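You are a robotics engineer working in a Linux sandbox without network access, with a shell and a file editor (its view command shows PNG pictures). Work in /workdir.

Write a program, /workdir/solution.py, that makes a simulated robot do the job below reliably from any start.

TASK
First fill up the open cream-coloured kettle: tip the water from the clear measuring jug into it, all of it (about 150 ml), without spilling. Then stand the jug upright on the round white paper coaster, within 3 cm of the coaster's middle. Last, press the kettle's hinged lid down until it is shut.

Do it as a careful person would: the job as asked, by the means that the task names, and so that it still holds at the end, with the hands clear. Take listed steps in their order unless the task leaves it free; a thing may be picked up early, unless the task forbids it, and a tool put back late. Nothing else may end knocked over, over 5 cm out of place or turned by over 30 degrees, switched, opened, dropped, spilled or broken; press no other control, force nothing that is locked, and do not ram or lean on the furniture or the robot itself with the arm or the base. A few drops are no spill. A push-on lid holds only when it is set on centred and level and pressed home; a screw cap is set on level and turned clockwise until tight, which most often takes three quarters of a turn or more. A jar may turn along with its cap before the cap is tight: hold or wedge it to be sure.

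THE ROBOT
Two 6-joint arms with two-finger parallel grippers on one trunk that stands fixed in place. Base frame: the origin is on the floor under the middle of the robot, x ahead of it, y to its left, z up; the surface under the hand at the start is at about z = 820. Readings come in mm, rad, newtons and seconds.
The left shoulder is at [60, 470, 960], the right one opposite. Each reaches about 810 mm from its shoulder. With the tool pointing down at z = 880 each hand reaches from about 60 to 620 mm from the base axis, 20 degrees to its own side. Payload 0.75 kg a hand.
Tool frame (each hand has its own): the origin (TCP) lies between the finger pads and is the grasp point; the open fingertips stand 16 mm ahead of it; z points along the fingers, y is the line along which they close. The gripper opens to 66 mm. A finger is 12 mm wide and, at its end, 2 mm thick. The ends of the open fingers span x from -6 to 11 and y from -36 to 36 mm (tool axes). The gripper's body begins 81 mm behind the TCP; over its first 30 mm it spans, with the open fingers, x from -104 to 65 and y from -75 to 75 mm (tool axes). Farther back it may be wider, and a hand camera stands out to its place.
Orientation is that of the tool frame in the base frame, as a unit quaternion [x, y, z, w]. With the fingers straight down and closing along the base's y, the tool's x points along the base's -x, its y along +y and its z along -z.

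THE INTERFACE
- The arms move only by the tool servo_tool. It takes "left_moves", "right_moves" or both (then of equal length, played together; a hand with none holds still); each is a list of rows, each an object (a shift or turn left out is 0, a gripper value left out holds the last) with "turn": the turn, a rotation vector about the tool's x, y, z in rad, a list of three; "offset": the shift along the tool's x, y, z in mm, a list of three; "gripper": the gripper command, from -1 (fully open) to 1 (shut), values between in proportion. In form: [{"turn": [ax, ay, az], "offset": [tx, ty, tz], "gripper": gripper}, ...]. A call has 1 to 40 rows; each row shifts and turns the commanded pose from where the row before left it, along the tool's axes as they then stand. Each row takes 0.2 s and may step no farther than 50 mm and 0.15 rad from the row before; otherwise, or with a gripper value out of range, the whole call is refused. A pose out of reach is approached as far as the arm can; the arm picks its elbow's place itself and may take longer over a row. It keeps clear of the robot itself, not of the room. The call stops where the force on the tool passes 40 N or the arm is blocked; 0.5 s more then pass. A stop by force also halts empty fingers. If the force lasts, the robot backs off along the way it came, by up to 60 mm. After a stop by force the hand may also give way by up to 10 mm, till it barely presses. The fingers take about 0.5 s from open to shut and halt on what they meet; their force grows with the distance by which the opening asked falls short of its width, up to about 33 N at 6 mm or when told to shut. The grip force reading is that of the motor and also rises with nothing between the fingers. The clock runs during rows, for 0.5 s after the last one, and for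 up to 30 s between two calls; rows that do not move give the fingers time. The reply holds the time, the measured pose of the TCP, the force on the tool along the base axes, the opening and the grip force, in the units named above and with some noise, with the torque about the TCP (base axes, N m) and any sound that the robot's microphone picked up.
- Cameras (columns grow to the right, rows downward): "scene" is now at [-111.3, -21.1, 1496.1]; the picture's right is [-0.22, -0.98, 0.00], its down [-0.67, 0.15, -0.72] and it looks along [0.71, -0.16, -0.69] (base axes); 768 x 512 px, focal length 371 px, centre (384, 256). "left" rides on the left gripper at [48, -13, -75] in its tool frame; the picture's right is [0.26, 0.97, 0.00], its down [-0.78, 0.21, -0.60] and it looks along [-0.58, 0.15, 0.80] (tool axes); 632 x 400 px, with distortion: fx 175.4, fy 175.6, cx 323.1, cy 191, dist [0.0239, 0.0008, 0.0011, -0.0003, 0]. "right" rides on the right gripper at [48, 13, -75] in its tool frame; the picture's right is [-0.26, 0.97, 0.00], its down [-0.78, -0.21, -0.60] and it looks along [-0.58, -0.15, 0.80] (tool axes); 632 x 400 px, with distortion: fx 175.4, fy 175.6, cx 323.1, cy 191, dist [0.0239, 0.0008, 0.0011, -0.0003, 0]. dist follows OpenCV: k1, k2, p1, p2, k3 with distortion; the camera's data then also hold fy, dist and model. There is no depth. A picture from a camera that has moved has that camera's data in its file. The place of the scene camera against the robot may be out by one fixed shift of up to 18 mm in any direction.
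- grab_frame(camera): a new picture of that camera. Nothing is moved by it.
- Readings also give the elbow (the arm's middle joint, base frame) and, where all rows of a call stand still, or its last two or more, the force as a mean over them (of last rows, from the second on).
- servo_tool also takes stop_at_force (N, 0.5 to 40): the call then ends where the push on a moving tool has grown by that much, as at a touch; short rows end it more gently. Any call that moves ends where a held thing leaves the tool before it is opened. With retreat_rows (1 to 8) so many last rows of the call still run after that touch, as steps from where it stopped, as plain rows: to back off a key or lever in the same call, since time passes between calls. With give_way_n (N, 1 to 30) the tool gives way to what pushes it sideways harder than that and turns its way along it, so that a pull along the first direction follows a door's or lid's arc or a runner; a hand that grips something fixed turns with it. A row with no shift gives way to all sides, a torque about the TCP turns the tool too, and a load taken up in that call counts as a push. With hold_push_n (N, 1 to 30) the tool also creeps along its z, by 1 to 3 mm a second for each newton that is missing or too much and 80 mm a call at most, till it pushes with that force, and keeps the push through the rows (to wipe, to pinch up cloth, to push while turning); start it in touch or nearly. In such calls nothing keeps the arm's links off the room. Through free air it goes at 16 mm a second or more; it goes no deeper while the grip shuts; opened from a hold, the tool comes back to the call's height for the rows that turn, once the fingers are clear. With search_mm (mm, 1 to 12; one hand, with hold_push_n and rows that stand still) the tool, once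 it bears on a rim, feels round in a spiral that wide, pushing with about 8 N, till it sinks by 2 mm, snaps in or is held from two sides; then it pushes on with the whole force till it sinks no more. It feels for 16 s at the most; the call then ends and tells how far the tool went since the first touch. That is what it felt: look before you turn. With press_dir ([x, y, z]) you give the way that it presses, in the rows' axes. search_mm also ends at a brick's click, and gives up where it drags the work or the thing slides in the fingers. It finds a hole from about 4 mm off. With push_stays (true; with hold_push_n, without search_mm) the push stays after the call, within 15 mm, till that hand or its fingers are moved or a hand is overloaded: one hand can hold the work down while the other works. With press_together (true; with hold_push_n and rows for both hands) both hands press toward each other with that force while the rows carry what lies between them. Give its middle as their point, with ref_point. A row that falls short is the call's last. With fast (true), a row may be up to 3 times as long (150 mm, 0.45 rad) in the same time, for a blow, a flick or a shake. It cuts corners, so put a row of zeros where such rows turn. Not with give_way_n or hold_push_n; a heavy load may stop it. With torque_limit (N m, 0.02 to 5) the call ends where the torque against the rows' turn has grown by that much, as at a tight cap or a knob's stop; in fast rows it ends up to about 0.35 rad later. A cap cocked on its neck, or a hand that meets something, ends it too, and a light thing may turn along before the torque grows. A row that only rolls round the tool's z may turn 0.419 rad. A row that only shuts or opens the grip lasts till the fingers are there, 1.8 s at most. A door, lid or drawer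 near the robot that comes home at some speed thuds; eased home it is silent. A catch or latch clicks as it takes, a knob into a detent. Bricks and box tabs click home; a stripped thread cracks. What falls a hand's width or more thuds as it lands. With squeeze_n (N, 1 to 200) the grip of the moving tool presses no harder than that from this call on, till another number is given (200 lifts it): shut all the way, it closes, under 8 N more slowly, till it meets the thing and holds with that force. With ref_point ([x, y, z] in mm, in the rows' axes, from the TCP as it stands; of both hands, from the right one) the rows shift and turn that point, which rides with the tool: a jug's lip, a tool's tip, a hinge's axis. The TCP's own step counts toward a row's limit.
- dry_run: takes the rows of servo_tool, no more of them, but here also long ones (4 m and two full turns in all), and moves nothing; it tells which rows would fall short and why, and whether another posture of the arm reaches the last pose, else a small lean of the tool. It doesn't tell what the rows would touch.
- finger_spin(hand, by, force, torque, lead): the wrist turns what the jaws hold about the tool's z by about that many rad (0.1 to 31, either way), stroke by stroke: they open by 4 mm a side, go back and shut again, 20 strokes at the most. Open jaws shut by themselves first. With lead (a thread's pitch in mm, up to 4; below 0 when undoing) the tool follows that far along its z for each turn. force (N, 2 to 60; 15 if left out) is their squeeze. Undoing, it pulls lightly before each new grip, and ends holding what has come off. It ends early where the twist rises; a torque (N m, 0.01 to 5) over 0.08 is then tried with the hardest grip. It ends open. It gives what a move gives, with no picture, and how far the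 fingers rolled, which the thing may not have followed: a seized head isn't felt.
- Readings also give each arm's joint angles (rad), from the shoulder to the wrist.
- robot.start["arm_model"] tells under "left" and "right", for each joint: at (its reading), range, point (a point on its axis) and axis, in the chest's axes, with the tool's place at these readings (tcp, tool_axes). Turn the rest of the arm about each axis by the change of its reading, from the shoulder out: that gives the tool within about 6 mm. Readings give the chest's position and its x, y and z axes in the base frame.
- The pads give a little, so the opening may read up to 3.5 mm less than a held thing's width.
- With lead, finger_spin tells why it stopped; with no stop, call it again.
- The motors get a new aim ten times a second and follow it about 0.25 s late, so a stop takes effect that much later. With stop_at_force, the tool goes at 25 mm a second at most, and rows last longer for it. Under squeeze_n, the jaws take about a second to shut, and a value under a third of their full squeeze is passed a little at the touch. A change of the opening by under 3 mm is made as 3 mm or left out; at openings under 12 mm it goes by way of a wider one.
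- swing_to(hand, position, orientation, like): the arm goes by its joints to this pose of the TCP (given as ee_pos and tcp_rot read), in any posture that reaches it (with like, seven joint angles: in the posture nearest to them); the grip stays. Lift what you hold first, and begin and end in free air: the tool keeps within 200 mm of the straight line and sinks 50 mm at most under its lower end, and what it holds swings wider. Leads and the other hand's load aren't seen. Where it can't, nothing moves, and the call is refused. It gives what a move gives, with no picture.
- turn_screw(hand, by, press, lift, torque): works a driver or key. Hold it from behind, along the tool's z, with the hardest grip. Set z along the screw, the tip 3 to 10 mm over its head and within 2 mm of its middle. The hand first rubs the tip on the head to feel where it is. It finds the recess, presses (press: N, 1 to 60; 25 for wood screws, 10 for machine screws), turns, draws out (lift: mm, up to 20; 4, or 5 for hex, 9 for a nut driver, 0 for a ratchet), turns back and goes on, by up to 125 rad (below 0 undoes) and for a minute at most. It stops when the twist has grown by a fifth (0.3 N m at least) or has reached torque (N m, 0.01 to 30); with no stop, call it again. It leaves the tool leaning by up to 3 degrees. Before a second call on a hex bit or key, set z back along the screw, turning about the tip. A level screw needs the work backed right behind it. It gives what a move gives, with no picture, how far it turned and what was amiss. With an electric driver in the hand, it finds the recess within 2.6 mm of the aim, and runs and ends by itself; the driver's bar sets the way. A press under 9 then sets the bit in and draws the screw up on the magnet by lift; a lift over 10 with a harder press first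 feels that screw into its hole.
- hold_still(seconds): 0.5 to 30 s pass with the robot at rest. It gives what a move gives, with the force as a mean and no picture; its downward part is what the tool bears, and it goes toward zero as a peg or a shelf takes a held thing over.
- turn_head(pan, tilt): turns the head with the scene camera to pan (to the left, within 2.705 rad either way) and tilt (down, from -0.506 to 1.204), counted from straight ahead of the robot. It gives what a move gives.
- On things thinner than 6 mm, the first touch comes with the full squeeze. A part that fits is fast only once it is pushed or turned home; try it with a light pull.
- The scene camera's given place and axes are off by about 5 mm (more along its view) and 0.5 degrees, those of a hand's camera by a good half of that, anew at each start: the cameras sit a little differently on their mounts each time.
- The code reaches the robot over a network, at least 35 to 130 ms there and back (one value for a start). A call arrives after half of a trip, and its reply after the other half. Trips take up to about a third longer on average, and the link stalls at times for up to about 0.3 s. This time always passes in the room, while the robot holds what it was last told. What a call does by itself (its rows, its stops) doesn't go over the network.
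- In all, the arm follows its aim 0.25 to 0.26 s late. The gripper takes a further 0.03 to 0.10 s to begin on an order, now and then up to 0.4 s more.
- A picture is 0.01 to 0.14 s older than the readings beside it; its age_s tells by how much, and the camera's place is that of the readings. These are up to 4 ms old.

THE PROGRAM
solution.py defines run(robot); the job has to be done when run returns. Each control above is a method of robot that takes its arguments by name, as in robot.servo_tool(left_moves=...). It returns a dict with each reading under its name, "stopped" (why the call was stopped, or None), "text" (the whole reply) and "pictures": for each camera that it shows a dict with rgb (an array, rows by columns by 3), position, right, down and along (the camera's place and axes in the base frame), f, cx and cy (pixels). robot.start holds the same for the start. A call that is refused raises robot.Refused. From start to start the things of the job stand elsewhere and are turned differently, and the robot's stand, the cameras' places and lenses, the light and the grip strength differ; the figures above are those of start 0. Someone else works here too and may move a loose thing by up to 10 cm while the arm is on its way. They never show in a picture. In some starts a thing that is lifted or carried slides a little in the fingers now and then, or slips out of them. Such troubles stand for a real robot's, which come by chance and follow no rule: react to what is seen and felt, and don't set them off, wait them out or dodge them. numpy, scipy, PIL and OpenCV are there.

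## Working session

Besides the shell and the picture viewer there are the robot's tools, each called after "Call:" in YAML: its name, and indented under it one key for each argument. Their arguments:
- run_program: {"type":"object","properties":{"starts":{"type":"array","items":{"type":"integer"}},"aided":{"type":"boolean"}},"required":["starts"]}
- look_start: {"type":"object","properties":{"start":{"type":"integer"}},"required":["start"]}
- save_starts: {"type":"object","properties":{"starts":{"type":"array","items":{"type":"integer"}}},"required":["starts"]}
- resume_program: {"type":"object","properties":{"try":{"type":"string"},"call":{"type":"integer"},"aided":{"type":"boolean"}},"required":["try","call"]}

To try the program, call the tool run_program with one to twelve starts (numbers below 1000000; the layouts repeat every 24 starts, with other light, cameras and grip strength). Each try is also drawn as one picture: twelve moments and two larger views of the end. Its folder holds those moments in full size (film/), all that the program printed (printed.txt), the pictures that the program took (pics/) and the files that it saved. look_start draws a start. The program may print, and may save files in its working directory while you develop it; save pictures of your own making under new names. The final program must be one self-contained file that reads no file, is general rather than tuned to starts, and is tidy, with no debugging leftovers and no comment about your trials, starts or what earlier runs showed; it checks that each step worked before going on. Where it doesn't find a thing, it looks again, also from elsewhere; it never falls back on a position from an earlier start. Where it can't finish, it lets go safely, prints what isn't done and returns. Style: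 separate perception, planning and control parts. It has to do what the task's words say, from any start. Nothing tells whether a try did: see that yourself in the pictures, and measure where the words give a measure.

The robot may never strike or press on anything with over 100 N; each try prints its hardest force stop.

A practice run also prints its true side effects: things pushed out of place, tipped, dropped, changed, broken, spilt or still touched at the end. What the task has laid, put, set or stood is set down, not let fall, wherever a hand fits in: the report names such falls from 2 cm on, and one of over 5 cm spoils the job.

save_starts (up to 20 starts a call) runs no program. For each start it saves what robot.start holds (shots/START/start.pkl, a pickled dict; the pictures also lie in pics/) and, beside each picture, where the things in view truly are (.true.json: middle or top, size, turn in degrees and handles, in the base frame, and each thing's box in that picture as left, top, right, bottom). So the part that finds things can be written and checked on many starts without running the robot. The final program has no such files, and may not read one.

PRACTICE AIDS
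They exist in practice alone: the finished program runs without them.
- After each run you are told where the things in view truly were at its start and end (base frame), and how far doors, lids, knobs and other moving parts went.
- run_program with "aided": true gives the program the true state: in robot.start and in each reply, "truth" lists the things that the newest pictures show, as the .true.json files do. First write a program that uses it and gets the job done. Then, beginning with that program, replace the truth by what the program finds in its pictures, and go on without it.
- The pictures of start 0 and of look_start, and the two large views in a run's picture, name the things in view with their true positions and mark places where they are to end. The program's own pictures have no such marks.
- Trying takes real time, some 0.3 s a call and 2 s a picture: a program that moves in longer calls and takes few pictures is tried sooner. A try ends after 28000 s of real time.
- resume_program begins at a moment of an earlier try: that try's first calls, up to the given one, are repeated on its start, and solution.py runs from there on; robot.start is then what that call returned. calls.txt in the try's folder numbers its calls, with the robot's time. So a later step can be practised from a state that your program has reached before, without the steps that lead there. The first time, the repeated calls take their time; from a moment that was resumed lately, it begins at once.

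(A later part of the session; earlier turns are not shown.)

Call:
run_program:
  starts: [360,361,362,363,364,365,366,367,368,369,370,371]

```text
start 360: the program ran to its end; ended at 198 s after 109 calls; force stops 0; side effects: none; picture: runs/041_start360/film.png
truly, at the start (base frame, mm): measuring jug middle [370.0, 144.0, 892.0], turned -90.0 degrees; kettle middle [475.0, -147.0, 918.0], turned 11.0 degrees; right coaster top [661.0, 212.0, 820.0], turned -172.0 degrees; kettle lid middle [496.0, -143.0, 1076.0], turned to 81.8 degrees (shut 0.0, open 82.0); cleaning cloth middle [447.0, 348.0, 823.0], its own corners [[337.0, 463.0, 823.0], [331.0, 245.0, 823.0], [551.0, 238.0, 823.0], [557.0, 456.0, 823.0]], 100% lying open; mirror cloth middle [447.0, 608.0, 823.0], its own corners [[337.0, 723.0, 823.0], [330.0, 506.0, 823.0], [550.0, 498.0, 823.0], [557.0, 715.0, 823.0]], 100% lying open; mug middle [630.0, 440.0, 867.0], turned -20.0 degrees
truly, at the end (base frame, mm): measuring jug middle [657.0, 196.0, 893.0], turned -90.0 degrees; kettle middle [475.0, -147.0, 918.0], turned 11.0 degrees; kettle lid middle [447.0, -152.0, 1019.0], turned to -0.0 degrees (shut 0.0, open 82.0); cleaning cloth middle [447.0, 348.0, 823.0], its own corners [[337.0, 463.0, 823.0], [331.0, 245.0, 823.0], [551.0, 238.0, 823.0], [557.0, 456.0, 823.0]], 100% lying open; mirror cloth middle [447.0, 608.0, 823.0], its own corners [[337.0, 723.0, 823.0], [330.0, 506.0, 823.0], [550.0, 498.0, 823.0], [557.0, 715.0, 823.0]], 100% lying open; mug middle [630.0, 440.0, 867.0], turned -20.0 degrees
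truly, parts that move: kettle lid turns from 0 (shut) to 82 (open) degrees: 81.8 at the start, -0 to 81.8 on the way, -0 at the end; top linen drawer slides from 0 (shut) to 360 (open) mm: 0 at the start, 0 to 0 on the way, 0 at the end; make-up mirror arm turns from 0 (shut) to 60 (open) degrees: 60 at the start, 60 to 60 on the way, 60 at the end; make-up mirror turns from 0 (shut) to 35 (open) degrees: -0 at the start, -0 to -0 on the way, -0 at the end; small spray bottle trigger turns from 0 (shut) to 20 (open) degrees: -0 at the start, -0 to -0 on the way, -0 at the end; hair dryer switch slides from 0 (shut) to 16 (open) mm: -0 at the start, -0 to -0 on the way, -0 at the end; kettle switch turns from 0 (shut) to 14 (open) degrees: 0 at the start, 0 to 0 on the way, 0 at the end
Done: fill the kettle
Done: stand the jug on the coaster
Done: shut the lid
Done: see that the jug is still on the coaster

start 361: the program ran to its end; ended at 201 s after 108 calls; force stops 0; side effects: none; picture: runs/041_start361/film.png
truly, at the start (base frame, mm): measuring jug middle [467.0, 21.0, 892.0], turned -90.0 degrees; kettle middle [489.0, -226.0, 918.0], turned 104.0 degrees; right coaster top [716.0, 202.0, 820.0], turned -161.0 degrees; kettle lid middle [483.0, -205.0, 1076.0], turned to 81.8 degrees (shut 0.0, open 82.0); mirror cloth middle [447.0, 558.0, 823.0], its own corners [[337.0, 673.0, 823.0], [330.0, 456.0, 823.0], [550.0, 447.0, 823.0], [557.0, 665.0, 823.0]], 100% lying open; cleaning cloth middle [447.0, 298.0, 823.0], its own corners [[337.0, 413.0, 823.0], [331.0, 195.0, 823.0], [551.0, 188.0, 823.0], [557.0, 405.0, 823.0]], 100% lying open; mug middle [630.0, 390.0, 867.0], turned -20.0 degrees
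truly, at the end (base frame, mm): measuring jug middle [707.0, 192.0, 893.0], turned -141.0 degrees; kettle middle [489.0, -226.0, 918.0], turned 104.0 degrees; kettle lid middle [496.0, -253.0, 1019.0], turned to -0.0 degrees (shut 0.0, open 82.0); mirror cloth middle [447.0, 558.0, 823.0], its own corners [[337.0, 673.0, 823.0], [330.0, 456.0, 823.0], [550.0, 447.0, 823.0], [557.0, 665.0, 823.0]], 100% lying open; cleaning cloth middle [447.0, 298.0, 823.0], its own corners [[337.0, 413.0, 823.0], [331.0, 195.0, 823.0], [551.0, 188.0, 823.0], [557.0, 405.0, 823.0]], 100% lying open
truly, parts that move: kettle lid turns from 0 (shut) to 82 (open) degrees: 81.8 at the start, -0 to 81.8 on the way, -0 at the end; kettle switch turns from 0 (shut) to 14 (open) degrees: 0 at the start, 0 to 0 on the way, 0 at the end; make-up mirror arm turns from 0 (shut) to 60 (open) degrees: 60 at the start, 60 to 60 on the way, 60 at the end; make-up mirror turns from 0 (shut) to 35 (open) degrees: -0 at the start, -0 to -0 on the way, -0 at the end; top linen drawer slides from 0 (shut) to 360 (open) mm: 0 at the start, 0 to 0 on the way, 0 at the end; hair dryer switch slides from 0 (shut) to 16 (open) mm: -0 at the start, -0 to -0 on the way, -0 at the end; small spray bottle trigger turns from 0 (shut) to 20 (open) degrees: -0 at the start, -0 to -0 on the way, -0 at the end
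Done: fill the kettle
Done: stand the jug on the coaster
Done: shut the lid
Done: see that the jug is still on the coaster

start 362: the program ran to its end; ended at 147 s after 80 calls; force stops 0; side effects: none; picture: runs/041_start362/film.png
truly, at the start (base frame, mm): measuring jug middle [270.0, 165.0, 892.0], turned -90.0 degrees; kettle middle [377.0, -82.0, 918.0], turned 19.0 degrees; right coaster top [479.0, 226.0, 820.0], turned 112.0 degrees; kettle lid middle [397.0, -74.0, 1076.0], turned to 81.8 degrees (shut 0.0, open 82.0); cleaning cloth middle [347.0, 398.0, 823.0], its own corners [[237.0, 513.0, 823.0], [231.0, 295.0, 823.0], [451.0, 288.0, 823.0], [457.0, 506.0, 823.0]], 100% lying open; mug middle [530.0, 490.0, 867.0], turned -20.0 degrees; mirror cloth middle [347.0, 658.0, 823.0], its own corners [[237.0, 773.0, 823.0], [230.0, 556.0, 823.0], [450.0, 548.0, 823.0], [457.0, 765.0, 823.0]], 100% lying open; spent reed middle [650.0, -452.0, 917.0], turned -90.0 degrees
truly, at the end (base frame, mm): measuring jug middle [471.0, 221.0, 893.0], turned -161.0 degrees; kettle middle [377.0, -82.0, 918.0], turned 19.0 degrees; kettle lid middle [350.0, -90.0, 1019.0], turned to -0.0 degrees (shut 0.0, open 82.0); cleaning cloth middle [347.0, 398.0, 823.0], its own corners [[237.0, 513.0, 823.0], [231.0, 295.0, 823.0], [451.0, 288.0, 823.0], [457.0, 506.0, 823.0]], 100% lying open; mug middle [530.0, 490.0, 867.0], turned -20.0 degrees; mirror cloth middle [347.0, 658.0, 823.0], its own corners [[237.0, 773.0, 823.0], [230.0, 556.0, 823.0], [450.0, 548.0, 823.0], [457.0, 765.0, 823.0]], 100% lying open; spent reed middle [650.0, -452.0, 917.0], turned -90.0 degrees
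truly, parts that move: kettle lid turns from 0 (shut) to 82 (open) degrees: 81.8 at the start, -0 to 81.8 on the way, -0 at the end; kettle switch turns from 0 (shut) to 14 (open) degrees: 0 at the start, 0 to 0 on the way, 0 at the end; hair dryer switch slides from 0 (shut) to 16 (open) mm: -0 at the start, -0 to -0 on the way, -0 at the end; top linen drawer slides from 0 (shut) to 360 (open) mm: 0 at the start, 0 to 0 on the way, 0 at the end; make-up mirror arm turns from 0 (shut) to 60 (open) degrees: 60 at the start, 60 to 60 on the way, 60 at the end; make-up mirror turns from 0 (shut) to 35 (open) degrees: -0 at the start, -0 to -0 on the way, -0 at the end; small spray bottle trigger turns from 0 (shut) to 20 (open) degrees: -0 at the start, -0 to -0 on the way, -0 at the end
Done: fill the kettle
Done: stand the jug on the coaster
Done: shut the lid
Done: see that the jug is still on the coaster

start 363: the program ran to its end; ended at 155 s after 82 calls; force stops 0; side effects: none; picture: runs/041_start363/film.png
truly, at the start (base frame, mm): measuring jug middle [337.0, 170.0, 892.0], turned -90.0 degrees; kettle middle [377.0, -73.0, 918.0], turned -72.0 degrees; right coaster top [585.0, 259.0, 820.0], turned 146.0 degrees; kettle lid middle [384.0, -93.0, 1076.0], turned to 81.8 degrees (shut 0.0, open 82.0); cleaning cloth middle [347.0, 398.0, 823.0], its own corners [[237.0, 513.0, 823.0], [231.0, 295.0, 823.0], [451.0, 288.0, 823.0], [457.0, 506.0, 823.0]], 100% lying open; mug middle [530.0, 490.0, 867.0], turned -20.0 degrees; mirror cloth middle [347.0, 658.0, 823.0], its own corners [[237.0, 773.0, 823.0], [230.0, 556.0, 823.0], [450.0, 548.0, 823.0], [457.0, 765.0, 823.0]], 100% lying open; spent reed middle [650.0,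 -452.0, 917.0], turned -90.0 degrees
truly, at the end (base frame, mm): measuring jug middle [584.0, 258.0, 893.0], turned -157.0 degrees; kettle middle [377.0, -73.0, 918.0], turned -72.0 degrees; right coaster top [585.0, 259.0, 820.0], turned 146.0 degrees; kettle lid middle [369.0, -46.0, 1019.0], turned to -0.0 degrees (shut 0.0, open 82.0); cleaning cloth middle [347.0, 398.0, 823.0], its own corners [[237.0, 513.0, 823.0], [231.0, 295.0, 823.0], [451.0, 288.0, 823.0], [457.0, 506.0, 823.0]], 100% lying open; mug middle [530.0, 490.0, 867.0], turned -20.0 degrees; mirror cloth middle [347.0, 658.0, 823.0], its own corners [[237.0, 773.0, 823.0], [230.0, 556.0, 823.0], [450.0, 548.0, 823.0], [457.0, 765.0, 823.0]], 100% lying open; spent reed middle [650.0, -452.0, 917.0], turned -90.0 degrees
truly, parts that move: kettle lid turns from 0 (shut) to 82 (open) degrees: 81.8 at the start, -0 to 81.8 on the way, -0 at the end; kettle switch turns from 0 (shut) to 14 (open) degrees: 0 at the start, 0 to 0 on the way, 0 at the end; small spray bottle trigger turns from 0 (shut) to 20 (open) degrees: -0 at the start, -0 to -0 on the way, -0 at the end; top linen drawer slides from 0 (shut) to 360 (open) mm: 0 at the start, 0 to 0 on the way, 0 at the end; hair dryer switch slides from 0 (shut) to 16 (open) mm: -0 at the start, -0 to -0 on the way, -0 at the end
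Done: fill the kettle
Done: stand the jug on the coaster
Done: shut the lid
Done: see that the jug is still on the coaster

start 364: the program ran to its end; ended at 197 s after 112 calls; force stops 0; side effects: none; picture: runs/041_start364/film.png
truly, at the start (base frame, mm): measuring jug middle [361.0, 112.0, 892.0], turned -90.0 degrees; kettle middle [407.0, -145.0, 918.0], turned 44.0 degrees; right coaster top [662.0, 180.0, 820.0], turned -148.0 degrees; kettle lid middle [422.0, -130.0, 1076.0], turned to 81.8 degrees (shut 0.0, open 82.0); cleaning cloth middle [447.0, 348.0, 823.0], its own corners [[337.0, 463.0, 823.0], [331.0, 245.0, 823.0], [551.0, 238.0, 823.0], [557.0, 456.0, 823.0]], 100% lying open; mirror cloth middle [447.0, 608.0, 823.0], its own corners [[337.0, 723.0, 823.0], [330.0, 506.0, 823.0], [550.0, 498.0, 823.0], [557.0, 715.0, 823.0]], 100% lying open; mug middle [630.0, 440.0, 867.0], turned -20.0 degrees
truly, at the end (base frame, mm): measuring jug middle [668.0, 167.0, 893.0], turned -99.0 degrees; kettle middle [407.0, -145.0, 918.0], turned 44.0 degrees; right coaster top [662.0, 180.0, 820.0], turned -148.0 degrees; kettle lid middle [386.0, -164.0, 1019.0], turned to -0.0 degrees (shut 0.0, open 82.0); cleaning cloth middle [447.0, 348.0, 823.0], its own corners [[337.0, 463.0, 823.0], [331.0, 245.0, 823.0], [551.0, 238.0, 823.0], [557.0, 456.0, 823.0]], 100% lying open; mirror cloth middle [447.0, 608.0, 823.0], its own corners [[337.0, 723.0, 823.0], [330.0, 506.0, 823.0], [550.0, 498.0, 823.0], [557.0, 715.0, 823.0]], 100% lying open; mug middle [630.0, 440.0, 867.0], turned -20.0 degrees; kettle switch middle [491.0, -198.0, 842.0], turned to 0.0 degrees (shut 0.0, open 14.0)
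truly, parts that move: kettle lid turns from 0 (shut) to 82 (open) degrees: 81.8 at the start, -0 to 81.8 on the way, -0 at the end; kettle switch turns from 0 (shut) to 14 (open) degrees: 0 at the start, 0 to 0 on the way, 0 at the end; make-up mirror arm turns from 0 (shut) to 60 (open) degrees: 60 at the start, 60 to 60 on the way, 60 at the end; make-up mirror turns from 0 (shut) to 35 (open) degrees: -0 at the start, -0 to -0 on the way, -0 at the end; top linen drawer slides from 0 (shut) to 360 (open) mm: 0 at the start, 0 to 0 on the way, 0 at the end; small spray bottle trigger turns from 0 (shut) to 20 (open) degrees: -0 at the start, -0 to -0 on the way, -0 at the end; hair dryer switch slides from 0 (shut) to 16 (open) mm: -0 at the start, -0 to -0 on the way, -0 at the end
Done: fill the kettle
Done: stand the jug on the coaster
Done: shut the lid
Done: see that the jug is still on the coaster

start 365: the program ran to its end; ended at 143 s after 77 calls; force stops 0; side effects: none; picture: runs/041_start365/film.png
truly, at the start (base frame, mm): measuring jug middle [379.0, 81.0, 892.0], turned -90.0 degrees; kettle middle [390.0, -161.0, 918.0], turned -64.0 degrees; right coaster top [596.0, 175.0, 820.0], turned 179.0 degrees; kettle lid middle [400.0, -180.0, 1076.0], turned to 81.8 degrees (shut 0.0, open 82.0); make-up mirror arm middle [482.0, 582.0, 1380.0], turned to 60.0 degrees (shut 0.0, open 60.0); mirror cloth middle [397.0, 558.0, 823.0], its own corners [[287.0, 673.0, 823.0], [280.0, 456.0, 823.0], [500.0, 448.0, 823.0], [507.0, 665.0, 823.0]], 100% lying open; cleaning cloth middle [397.0, 298.0, 823.0], its own corners [[287.0, 413.0, 823.0], [281.0, 195.0, 823.0], [501.0, 188.0, 823.0], [507.0, 406.0, 823.0]], 100%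 lying open; kettle switch middle [314.0, -225.0, 842.0], turned to 0.0 degrees (shut 0.0, open 14.0); make-up mirror middle [533.0, 552.0, 1480.0], turned to -0.0 degrees (shut 0.0, open 35.0); mug middle [580.0, 390.0, 867.0], turned -20.0 degrees
truly, at the end (base frame, mm): measuring jug middle [585.0, 171.0, 893.0], turned -170.0 degrees; kettle middle [390.0, -161.0, 918.0], turned -64.0 degrees; kettle lid middle [378.0, -136.0, 1019.0], turned to -0.0 degrees (shut 0.0, open 82.0); make-up mirror arm middle [482.0, 582.0, 1380.0], turned to 60.0 degrees (shut 0.0, open 60.0); mirror cloth middle [397.0, 558.0, 823.0], its own corners [[287.0, 673.0, 823.0], [280.0, 456.0, 823.0], [500.0, 448.0, 823.0], [507.0, 665.0, 823.0]], 100% lying open; cleaning cloth middle [397.0, 298.0, 823.0], its own corners [[287.0, 413.0, 823.0], [281.0, 195.0, 823.0], [501.0, 188.0, 823.0], [507.0, 406.0, 823.0]], 100% lying open; make-up mirror middle [533.0, 552.0, 1480.0], turned to -0.0 degrees (shut 0.0, open 35.0); kettle switch middle [314.0, -225.0, 842.0], turned to 0.0 degrees (shut 0.0, open 14.0); mug middle [580.0, 390.0, 867.0], turned -20.0 degrees
truly, parts that move: kettle lid turns from 0 (shut) to 82 (open) degrees: 81.8 at the start, -0 to 81.8 on the way, -0 at the end; make-up mirror arm turns from 0 (shut) to 60 (open) degrees: 60 at the start, 60 to 60 on the way, 60 at the end; kettle switch turns from 0 (shut) to 14 (open) degrees: 0 at the start, 0 to 0 on the way, 0 at the end; make-up mirror turns from 0 (shut) to 35 (open) degrees: -0 at the start, -0 to -0 on the way, -0 at the end; top linen drawer slides from 0 (shut) to 360 (open) mm: 0 at the start, 0 to 0 on the way, 0 at the end; small spray bottle trigger turns from 0 (shut) to 20 (open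) degrees: -0 at the start, -0 to -0 on the way, -0 at the end; hair dryer switch slides from 0 (shut) to 16 (open) mm: -0 at the start, -0 to -0 on the way, -0 at the end
Done: fill the kettle
Done: stand the jug on the coaster
Done: shut the lid
Done: see that the jug is still on the coaster

start 366: the program ran to its end; ended at 137 s after 77 calls; force stops 0; side effects: none; picture: runs/041_start366/film.png
truly, at the start (base frame, mm): measuring jug middle [423.0, 180.0, 892.0], turned -90.0 degrees; kettle middle [373.0, -79.0, 918.0], turned -47.0 degrees; right coaster top [594.0, 316.0, 820.0], turned 2.0 degrees; kettle lid middle [388.0, -94.0, 1076.0], turned to 81.8 degrees (shut 0.0, open 82.0); cleaning cloth middle [397.0, 398.0, 823.0], its own corners [[287.0, 513.0, 823.0], [281.0, 295.0, 823.0], [501.0, 288.0, 823.0], [507.0, 506.0, 823.0]], 100% lying open; mirror cloth middle [397.0, 658.0, 823.0], its own corners [[287.0, 773.0, 823.0], [280.0, 556.0, 823.0], [500.0, 548.0, 823.0], [507.0, 765.0, 823.0]], 100% lying open; mug middle [580.0, 490.0, 867.0], turned -20.0 degrees; kettle switch middle [319.0, -163.0, 842.0], turned to 0.0 degrees (shut 0.0, open 14.0)
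truly, at the end (base frame, mm): measuring jug middle [590.0, 314.0, 893.0], turned -154.0 degrees; kettle middle [373.0, -79.0, 918.0], turned -47.0 degrees; kettle lid middle [354.0, -58.0, 1019.0], turned to -0.0 degrees (shut 0.0, open 82.0); cleaning cloth middle [397.0, 398.0, 823.0], its own corners [[287.0, 513.0, 823.0], [281.0, 295.0, 823.0], [501.0, 288.0, 823.0], [507.0, 506.0, 823.0]], 100% lying open; mirror cloth middle [397.0, 658.0, 823.0], its own corners [[287.0, 773.0, 823.0], [280.0, 556.0, 823.0], [500.0, 548.0, 823.0], [507.0, 765.0, 823.0]], 100% lying open; mug middle [580.0, 490.0, 867.0], turned -20.0 degrees; kettle switch middle [319.0, -163.0, 842.0], turned to 0.0 degrees (shut 0.0, open 14.0); spent reed middle [700.0, -452.0, 917.0], turned -90.0 degrees
truly, parts that move: kettle lid turns from 0 (shut) to 82 (open) degrees: 81.8 at the start, -0 to 81.8 on the way, -0 at the end; kettle switch turns from 0 (shut) to 14 (open) degrees: 0 at the start, 0 to 0 on the way, 0 at the end; top linen drawer slides from 0 (shut) to 360 (open) mm: 0 at the start, 0 to 0 on the way, 0 at the end; small spray bottle trigger turns from 0 (shut) to 20 (open) degrees: -0 at the start, -0 to -0 on the way, -0 at the end; make-up mirror turns from 0 (shut) to 35 (open) degrees: -0 at the start, -0 to -0 on the way, -0 at the end; hair dryer switch slides from 0 (shut) to 16 (open) mm: -0 at the start, -0 to -0 on the way, -0 at the end
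Done: fill the kettle
Done: stand the jug on the coaster
Done: shut the lid
Done: see that the jug is still on the coaster

start 367: the program ran to its end; ended at 186 s after 113 calls; force stops 0; side effects: none; picture: runs/041_start367/film.png
truly, at the start (base frame, mm): measuring jug middle [325.0, 31.0, 892.0], turned -90.0 degrees; kettle middle [516.0, -170.0, 918.0], turned 3.0 degrees; right coaster top [571.0, 193.0, 820.0], turned 81.0 degrees; kettle lid middle [538.0, -169.0, 1076.0], turned to 81.8 degrees (shut 0.0, open 82.0); make-up mirror arm middle [482.0, 582.0, 1380.0], turned to 60.0 degrees (shut 0.0, open 60.0); mirror cloth middle [397.0, 558.0, 823.0], its own corners [[287.0, 673.0, 823.0], [280.0, 456.0, 823.0], [500.0, 448.0, 823.0], [507.0, 665.0, 823.0]], 100% lying open; cleaning cloth middle [397.0, 298.0, 823.0], its own corners [[287.0, 413.0, 823.0], [281.0, 195.0, 823.0], [501.0, 188.0, 823.0], [507.0, 406.0, 823.0]], 100% lying open; make-up mirror middle [533.0, 552.0, 1480.0], turned to -0.0 degrees (shut 0.0, open 35.0); mug middle [580.0, 390.0, 867.0], turned -20.0 degrees
truly, at the end (base frame, mm): measuring jug middle [565.0, 185.0, 893.0], turned -109.0 degrees; kettle middle [516.0, -170.0, 918.0], turned 3.0 degrees; right coaster top [571.0, 193.0, 820.0], turned 81.0 degrees; kettle lid middle [488.0, -171.0, 1019.0], turned to -0.0 degrees (shut 0.0, open 82.0); make-up mirror arm middle [482.0, 582.0, 1380.0], turned to 60.0 degrees (shut 0.0, open 60.0); mirror cloth middle [397.0, 558.0, 823.0], its own corners [[287.0, 673.0, 823.0], [280.0, 456.0, 823.0], [500.0, 448.0, 823.0], [507.0, 665.0, 823.0]], 100% lying open; cleaning cloth middle [397.0, 298.0, 823.0], its own corners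 [[287.0, 413.0, 823.0], [281.0, 195.0, 823.0], [501.0, 188.0, 823.0], [507.0, 406.0, 823.0]], 100% lying open; make-up mirror middle [533.0, 552.0, 1480.0], turned to -0.0 degrees (shut 0.0, open 35.0); mug middle [580.0, 390.0, 867.0], turned -20.0 degrees
truly, parts that move: kettle lid turns from 0 (shut) to 82 (open) degrees: 81.8 at the start, -0 to 81.8 on the way, -0 at the end; make-up mirror arm turns from 0 (shut) to 60 (open) degrees: 60 at the start, 60 to 60 on the way, 60 at the end; make-up mirror turns from 0 (shut) to 35 (open) degrees: -0 at the start, -0 to -0 on the way, -0 at the end; small spray bottle trigger turns from 0 (shut) to 20 (open) degrees: -0 at the start, -0 to -0 on the way, -0 at the end; hair dryer switch slides from 0 (shut) to 16 (open) mm: -0 at the start, -0 to -0 on the way, -0 at the end; top linen drawer slides from 0 (shut) to 360 (open) mm: 0 at the start, 0 to 0 on the way, 0 at the end; kettle switch turns from 0 (shut) to 14 (open) degrees: 0 at the start, 0 to 0 on the way, 0 at the end
Done: fill the kettle
Done: stand the jug on the coaster
Done: shut the lid
Done: see that the jug is still on the coaster

start 368: the program ran to its end; ended at 231 s after 127 calls; force stops 0; side effects: none; picture: runs/041_start368/film.png
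truly, at the start (base frame, mm): measuring jug middle [329.0, 121.0, 892.0], turned -90.0 degrees; kettle middle [447.0, -123.0, 918.0], turned -105.0 degrees; right coaster top [542.0, 169.0, 820.0], turned -179.0 degrees; kettle lid middle [441.0, -144.0, 1076.0], turned to 81.8 degrees (shut 0.0, open 82.0); cleaning cloth middle [397.0, 348.0, 823.0], its own corners [[287.0, 463.0, 823.0], [281.0, 245.0, 823.0], [501.0, 238.0, 823.0], [507.0, 456.0, 823.0]], 100% lying open; mirror cloth middle [397.0, 608.0, 823.0], its own corners [[287.0, 723.0, 823.0], [280.0, 506.0, 823.0], [500.0, 498.0, 823.0], [507.0, 715.0, 823.0]], 100% lying open; mug middle [580.0, 440.0, 867.0], turned -20.0 degrees
truly, at the end (base frame, mm): measuring jug middle [530.0, 165.0, 893.0], turned -180.0 degrees; kettle middle [447.0, -123.0, 918.0], turned -105.0 degrees; kettle lid middle [455.0, -96.0, 1019.0], turned to -0.0 degrees (shut 0.0, open 82.0); mirror cloth middle [397.0, 608.0, 823.0], its own corners [[287.0, 723.0, 823.0], [280.0, 506.0, 823.0], [500.0, 498.0, 823.0], [507.0, 715.0, 823.0]], 100% lying open; cleaning cloth middle [397.0, 348.0, 823.0], its own corners [[287.0, 463.0, 823.0], [281.0, 245.0, 823.0], [501.0, 238.0, 823.0], [507.0, 456.0, 823.0]], 100% lying open; mug middle [580.0, 440.0, 867.0], turned -20.0 degrees
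truly, parts that move: kettle lid turns from 0 (shut) to 82 (open) degrees: 81.8 at the start, -0 to 81.8 on the way, -0 at the end; kettle switch turns from 0 (shut) to 14 (open) degrees: 0 at the start, 0 to 0 on the way, 0 at the end; top linen drawer slides from 0 (shut) to 360 (open) mm: 0 at the start, 0 to 0 on the way, 0 at the end; make-up mirror arm turns from 0 (shut) to 60 (open) degrees: 60 at the start, 60 to 60 on the way, 60 at the end; make-up mirror turns from 0 (shut) to 35 (open) degrees: -0 at the start, -0 to -0 on the way, -0 at the end; hair dryer switch slides from 0 (shut) to 16 (open) mm: -0 at the start, -0 to -0 on the way, -0 at the end; small spray bottle trigger turns from 0 (shut) to 20 (open) degrees: -0 at the start, -0 to -0 on the way, -0 at the end
Done: fill the kettle
Done: stand the jug on the coaster
Done: shut the lid
Done: see that the jug is still on the coaster

start 369: the program ran to its end; ended at 149 s after 83 calls; force stops 0; side effects: none; picture: runs/041_start369/film.png
truly, at the start (base frame, mm): measuring jug middle [404.0, 164.0, 892.0], turned -90.0 degrees; kettle middle [342.0, -118.0, 918.0], turned -50.0 degrees; right coaster top [566.0, 258.0, 820.0], turned 165.0 degrees; kettle lid middle [357.0, -134.0, 1076.0], turned to 81.8 degrees (shut 0.0, open 82.0); make-up mirror arm middle [432.0, 682.0, 1380.0], turned to 60.0 degrees (shut 0.0, open 60.0); cleaning cloth middle [347.0, 398.0, 823.0], its own corners [[237.0, 513.0, 823.0], [231.0, 295.0, 823.0], [451.0, 288.0, 823.0], [457.0, 506.0, 823.0]], 100% lying open; mug middle [530.0, 490.0, 867.0], turned -20.0 degrees; mirror cloth middle [347.0, 658.0, 823.0], its own corners [[237.0, 773.0, 823.0], [230.0, 556.0,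 823.0], [450.0, 548.0, 823.0], [457.0, 765.0, 823.0]], 100% lying open; kettle switch middle [284.0, -199.0, 842.0], turned to 0.0 degrees (shut 0.0, open 14.0); spent reed middle [650.0, -452.0, 917.0], turned -90.0 degrees
truly, at the end (base frame, mm): measuring jug middle [564.0, 253.0, 893.0], turned -160.0 degrees; kettle middle [342.0, -118.0, 918.0], turned -50.0 degrees; right coaster top [566.0, 258.0, 820.0], turned 165.0 degrees; kettle lid middle [325.0, -96.0, 1019.0], turned to -0.0 degrees (shut 0.0, open 82.0); make-up mirror arm middle [432.0, 682.0, 1380.0], turned to 60.0 degrees (shut 0.0, open 60.0); cleaning cloth middle [347.0, 398.0, 823.0], its own corners [[237.0, 513.0, 823.0], [231.0, 295.0, 823.0], [451.0, 288.0, 823.0], [457.0, 506.0, 823.0]], 100% lying open; mug middle [530.0, 490.0, 867.0], turned -20.0 degrees; mirror cloth middle [347.0, 658.0, 823.0], its own corners [[237.0, 773.0, 823.0], [230.0, 556.0, 823.0], [450.0, 548.0, 823.0], [457.0, 765.0, 823.0]], 100% lying open; kettle switch middle [284.0, -199.0, 842.0], turned to 0.0 degrees (shut 0.0, open 14.0); spent reed middle [650.0, -452.0, 917.0], turned -90.0 degrees
truly, parts that move: kettle lid turns from 0 (shut) to 82 (open) degrees: 81.8 at the start, -0 to 81.8 on the way, -0 at the end; make-up mirror arm turns from 0 (shut) to 60 (open) degrees: 60 at the start, 60 to 60 on the way, 60 at the end; kettle switch turns from 0 (shut) to 14 (open) degrees: 0 at the start, 0 to 0 on the way, 0 at the end; small spray bottle trigger turns from 0 (shut) to 20 (open) degrees: -0 at the start, -0 to -0 on the way, -0 at the end; top linen drawer slides from 0 (shut) to 360 (open) mm: 0 at the start, 0 to 0 on the way, 0 at the end; make-up mirror turns from 0 (shut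) to 35 (open) degrees: -0 at the start, -0 to -0 on the way, -0 at the end; hair dryer switch slides from 0 (shut) to 16 (open) mm: -0 at the start, -0 to -0 on the way, -0 at the end
Done: fill the kettle
Done: stand the jug on the coaster
Done: shut the lid
Done: see that the jug is still on the coaster

start 370: the program ran to its end; ended at 191 s after 109 calls; force stops 0; side effects: none; picture: runs/041_start370/film.png
truly, at the start (base frame, mm): measuring jug middle [407.0, 104.0, 892.0], turned -90.0 degrees; kettle middle [493.0, -148.0, 918.0], turned 0.0 degrees; right coaster top [562.0, 176.0, 820.0], turned 109.0 degrees; kettle lid middle [515.0, -147.0, 1076.0], turned to 81.8 degrees (shut 0.0, open 82.0); make-up mirror arm middle [532.0, 632.0, 1380.0], turned to 60.0 degrees (shut 0.0, open 60.0); cleaning cloth middle [447.0, 348.0, 823.0], its own corners [[337.0, 463.0, 823.0], [331.0, 245.0, 823.0], [551.0, 238.0, 823.0], [557.0, 456.0, 823.0]], 100% lying open; mirror cloth middle [447.0, 608.0, 823.0], its own corners [[337.0, 723.0, 823.0], [330.0, 506.0, 823.0], [550.0, 498.0, 823.0], [557.0, 715.0, 823.0]], 100% lying open; mug middle [630.0, 440.0, 867.0], turned -20.0 degrees; kettle switch middle [518.0, -244.0, 842.0], turned to 0.0 degrees (shut 0.0, open 14.0)
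truly, at the end (base frame, mm): measuring jug middle [557.0, 165.0, 893.0], turned -98.0 degrees; kettle middle [493.0, -148.0, 918.0], turned 0.0 degrees; right coaster top [562.0, 176.0, 820.0], turned 108.0 degrees; kettle lid middle [465.0, -147.0, 1019.0], turned to -0.0 degrees (shut 0.0, open 82.0); make-up mirror arm middle [532.0, 632.0, 1380.0], turned to 60.0 degrees (shut 0.0, open 60.0); cleaning cloth middle [447.0, 348.0, 823.0], its own corners [[337.0, 463.0, 823.0], [331.0, 245.0, 823.0], [551.0, 238.0, 823.0], [557.0, 456.0, 823.0]], 100% lying open; mirror cloth middle [447.0, 608.0, 823.0], its own corners [[337.0, 723.0, 823.0], [330.0, 506.0, 823.0], [550.0, 498.0, 823.0], [557.0, 715.0, 823.0]], 100% lying open
truly, parts that move: kettle lid turns from 0 (shut) to 82 (open) degrees: 81.8 at the start, -0 to 81.8 on the way, -0 at the end; make-up mirror arm turns from 0 (shut) to 60 (open) degrees: 60 at the start, 60 to 60 on the way, 60 at the end; kettle switch turns from 0 (shut) to 14 (open) degrees: 0 at the start, 0 to 0 on the way, 0 at the end; top linen drawer slides from 0 (shut) to 360 (open) mm: 0 at the start, 0 to 0 on the way, 0 at the end; make-up mirror turns from 0 (shut) to 35 (open) degrees: -0 at the start, -0 to -0 on the way, -0 at the end; small spray bottle trigger turns from 0 (shut) to 20 (open) degrees: -0 at the start, -0 to -0 on the way, -0 at the end
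Done: fill the kettle
Done: stand the jug on the coaster
Done: shut the lid
Done: see that the jug is still on the coaster

start 371: the program ran to its end; ended at 297 s after 167 calls; force stops 0; side effects: none; picture: runs/041_start371/film.png
truly, at the start (base frame, mm): measuring jug middle [285.0, 65.0, 892.0], turned -90.0 degrees; kettle middle [306.0, -190.0, 918.0], turned -5.0 degrees; right coaster top [555.0, 167.0, 820.0], turned 98.0 degrees; kettle lid middle [328.0, -191.0, 1076.0], turned to 81.8 degrees (shut 0.0, open 82.0); mirror cloth middle [347.0, 558.0, 823.0], its own corners [[237.0, 673.0, 823.0], [230.0, 456.0, 823.0], [450.0, 447.0, 823.0], [457.0, 665.0, 823.0]], 100% lying open; mug middle [530.0, 390.0, 867.0], turned -20.0 degrees; cleaning cloth middle [347.0, 298.0, 823.0], its own corners [[237.0, 413.0, 823.0], [231.0, 195.0, 823.0], [451.0, 188.0, 823.0], [457.0, 405.0, 823.0]], 100% lying open; kettle switch middle [322.0, -288.0, 842.0], turned to 0.0 degrees (shut 0.0, open 14.0)
truly, at the end (base frame, mm): measuring jug middle [543.0, 164.0, 893.0], turned -170.0 degrees; kettle middle [306.0, -190.0, 918.0], turned -5.0 degrees; kettle lid middle [278.0, -187.0, 1019.0], turned to -0.0 degrees (shut 0.0, open 82.0); mirror cloth middle [347.0, 558.0, 823.0], its own corners [[237.0, 673.0, 823.0], [230.0, 456.0, 823.0], [450.0, 447.0, 823.0], [457.0, 665.0, 823.0]], 100% lying open; cleaning cloth middle [347.0, 298.0, 823.0], its own corners [[237.0, 413.0, 823.0], [231.0, 195.0, 823.0], [451.0, 188.0, 823.0], [457.0, 405.0, 823.0]], 100% lying open; mug middle [530.0, 390.0, 867.0], turned -20.0 degrees; kettle switch middle [322.0, -288.0, 842.0], turned to 0.0 degrees (shut 0.0, open 14.0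)
truly, parts that move: kettle lid turns from 0 (shut) to 82 (open) degrees: 81.8 at the start, -0 to 81.8 on the way, -0 at the end; kettle switch turns from 0 (shut) to 14 (open) degrees: 0 at the start, 0 to 0 on the way, 0 at the end; top linen drawer slides from 0 (shut) to 360 (open) mm: 0 at the start, 0 to 0 on the way, 0 at the end; make-up mirror arm turns from 0 (shut) to 60 (open) degrees: 60 at the start, 60 to 60 on the way, 60 at the end; make-up mirror turns from 0 (shut) to 35 (open) degrees: -0 at the start, -0 to -0 on the way, -0 at the end; small spray bottle trigger turns from 0 (shut) to 20 (open) degrees: -0 at the start, -0 to -0 on the way, -0 at the end; hair dryer switch slides from 0 (shut) to 16 (open) mm: -0 at the start, -0 to -0 on the way, -0 at the end
Done: fill the kettle
Done: stand the jug on the coaster
Done: shut the lid
Done: see that the jug is still on the coaster
```

```bash
cd /workdir; cmp solution.py dev/solution_v041.py && cmp solution.py runs/041_start371/solution.py && echo "clean build, same as run 041"; cat runs/041_start3*/printed.txt | sort | uniq -c
```

```text
clean build, same as run 041
     12 Done: fill the kettle
     12 Done: see that the jug is still on the coaster
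     12 Done: shut the lid
     12 Done: stand the jug on the coaster
```

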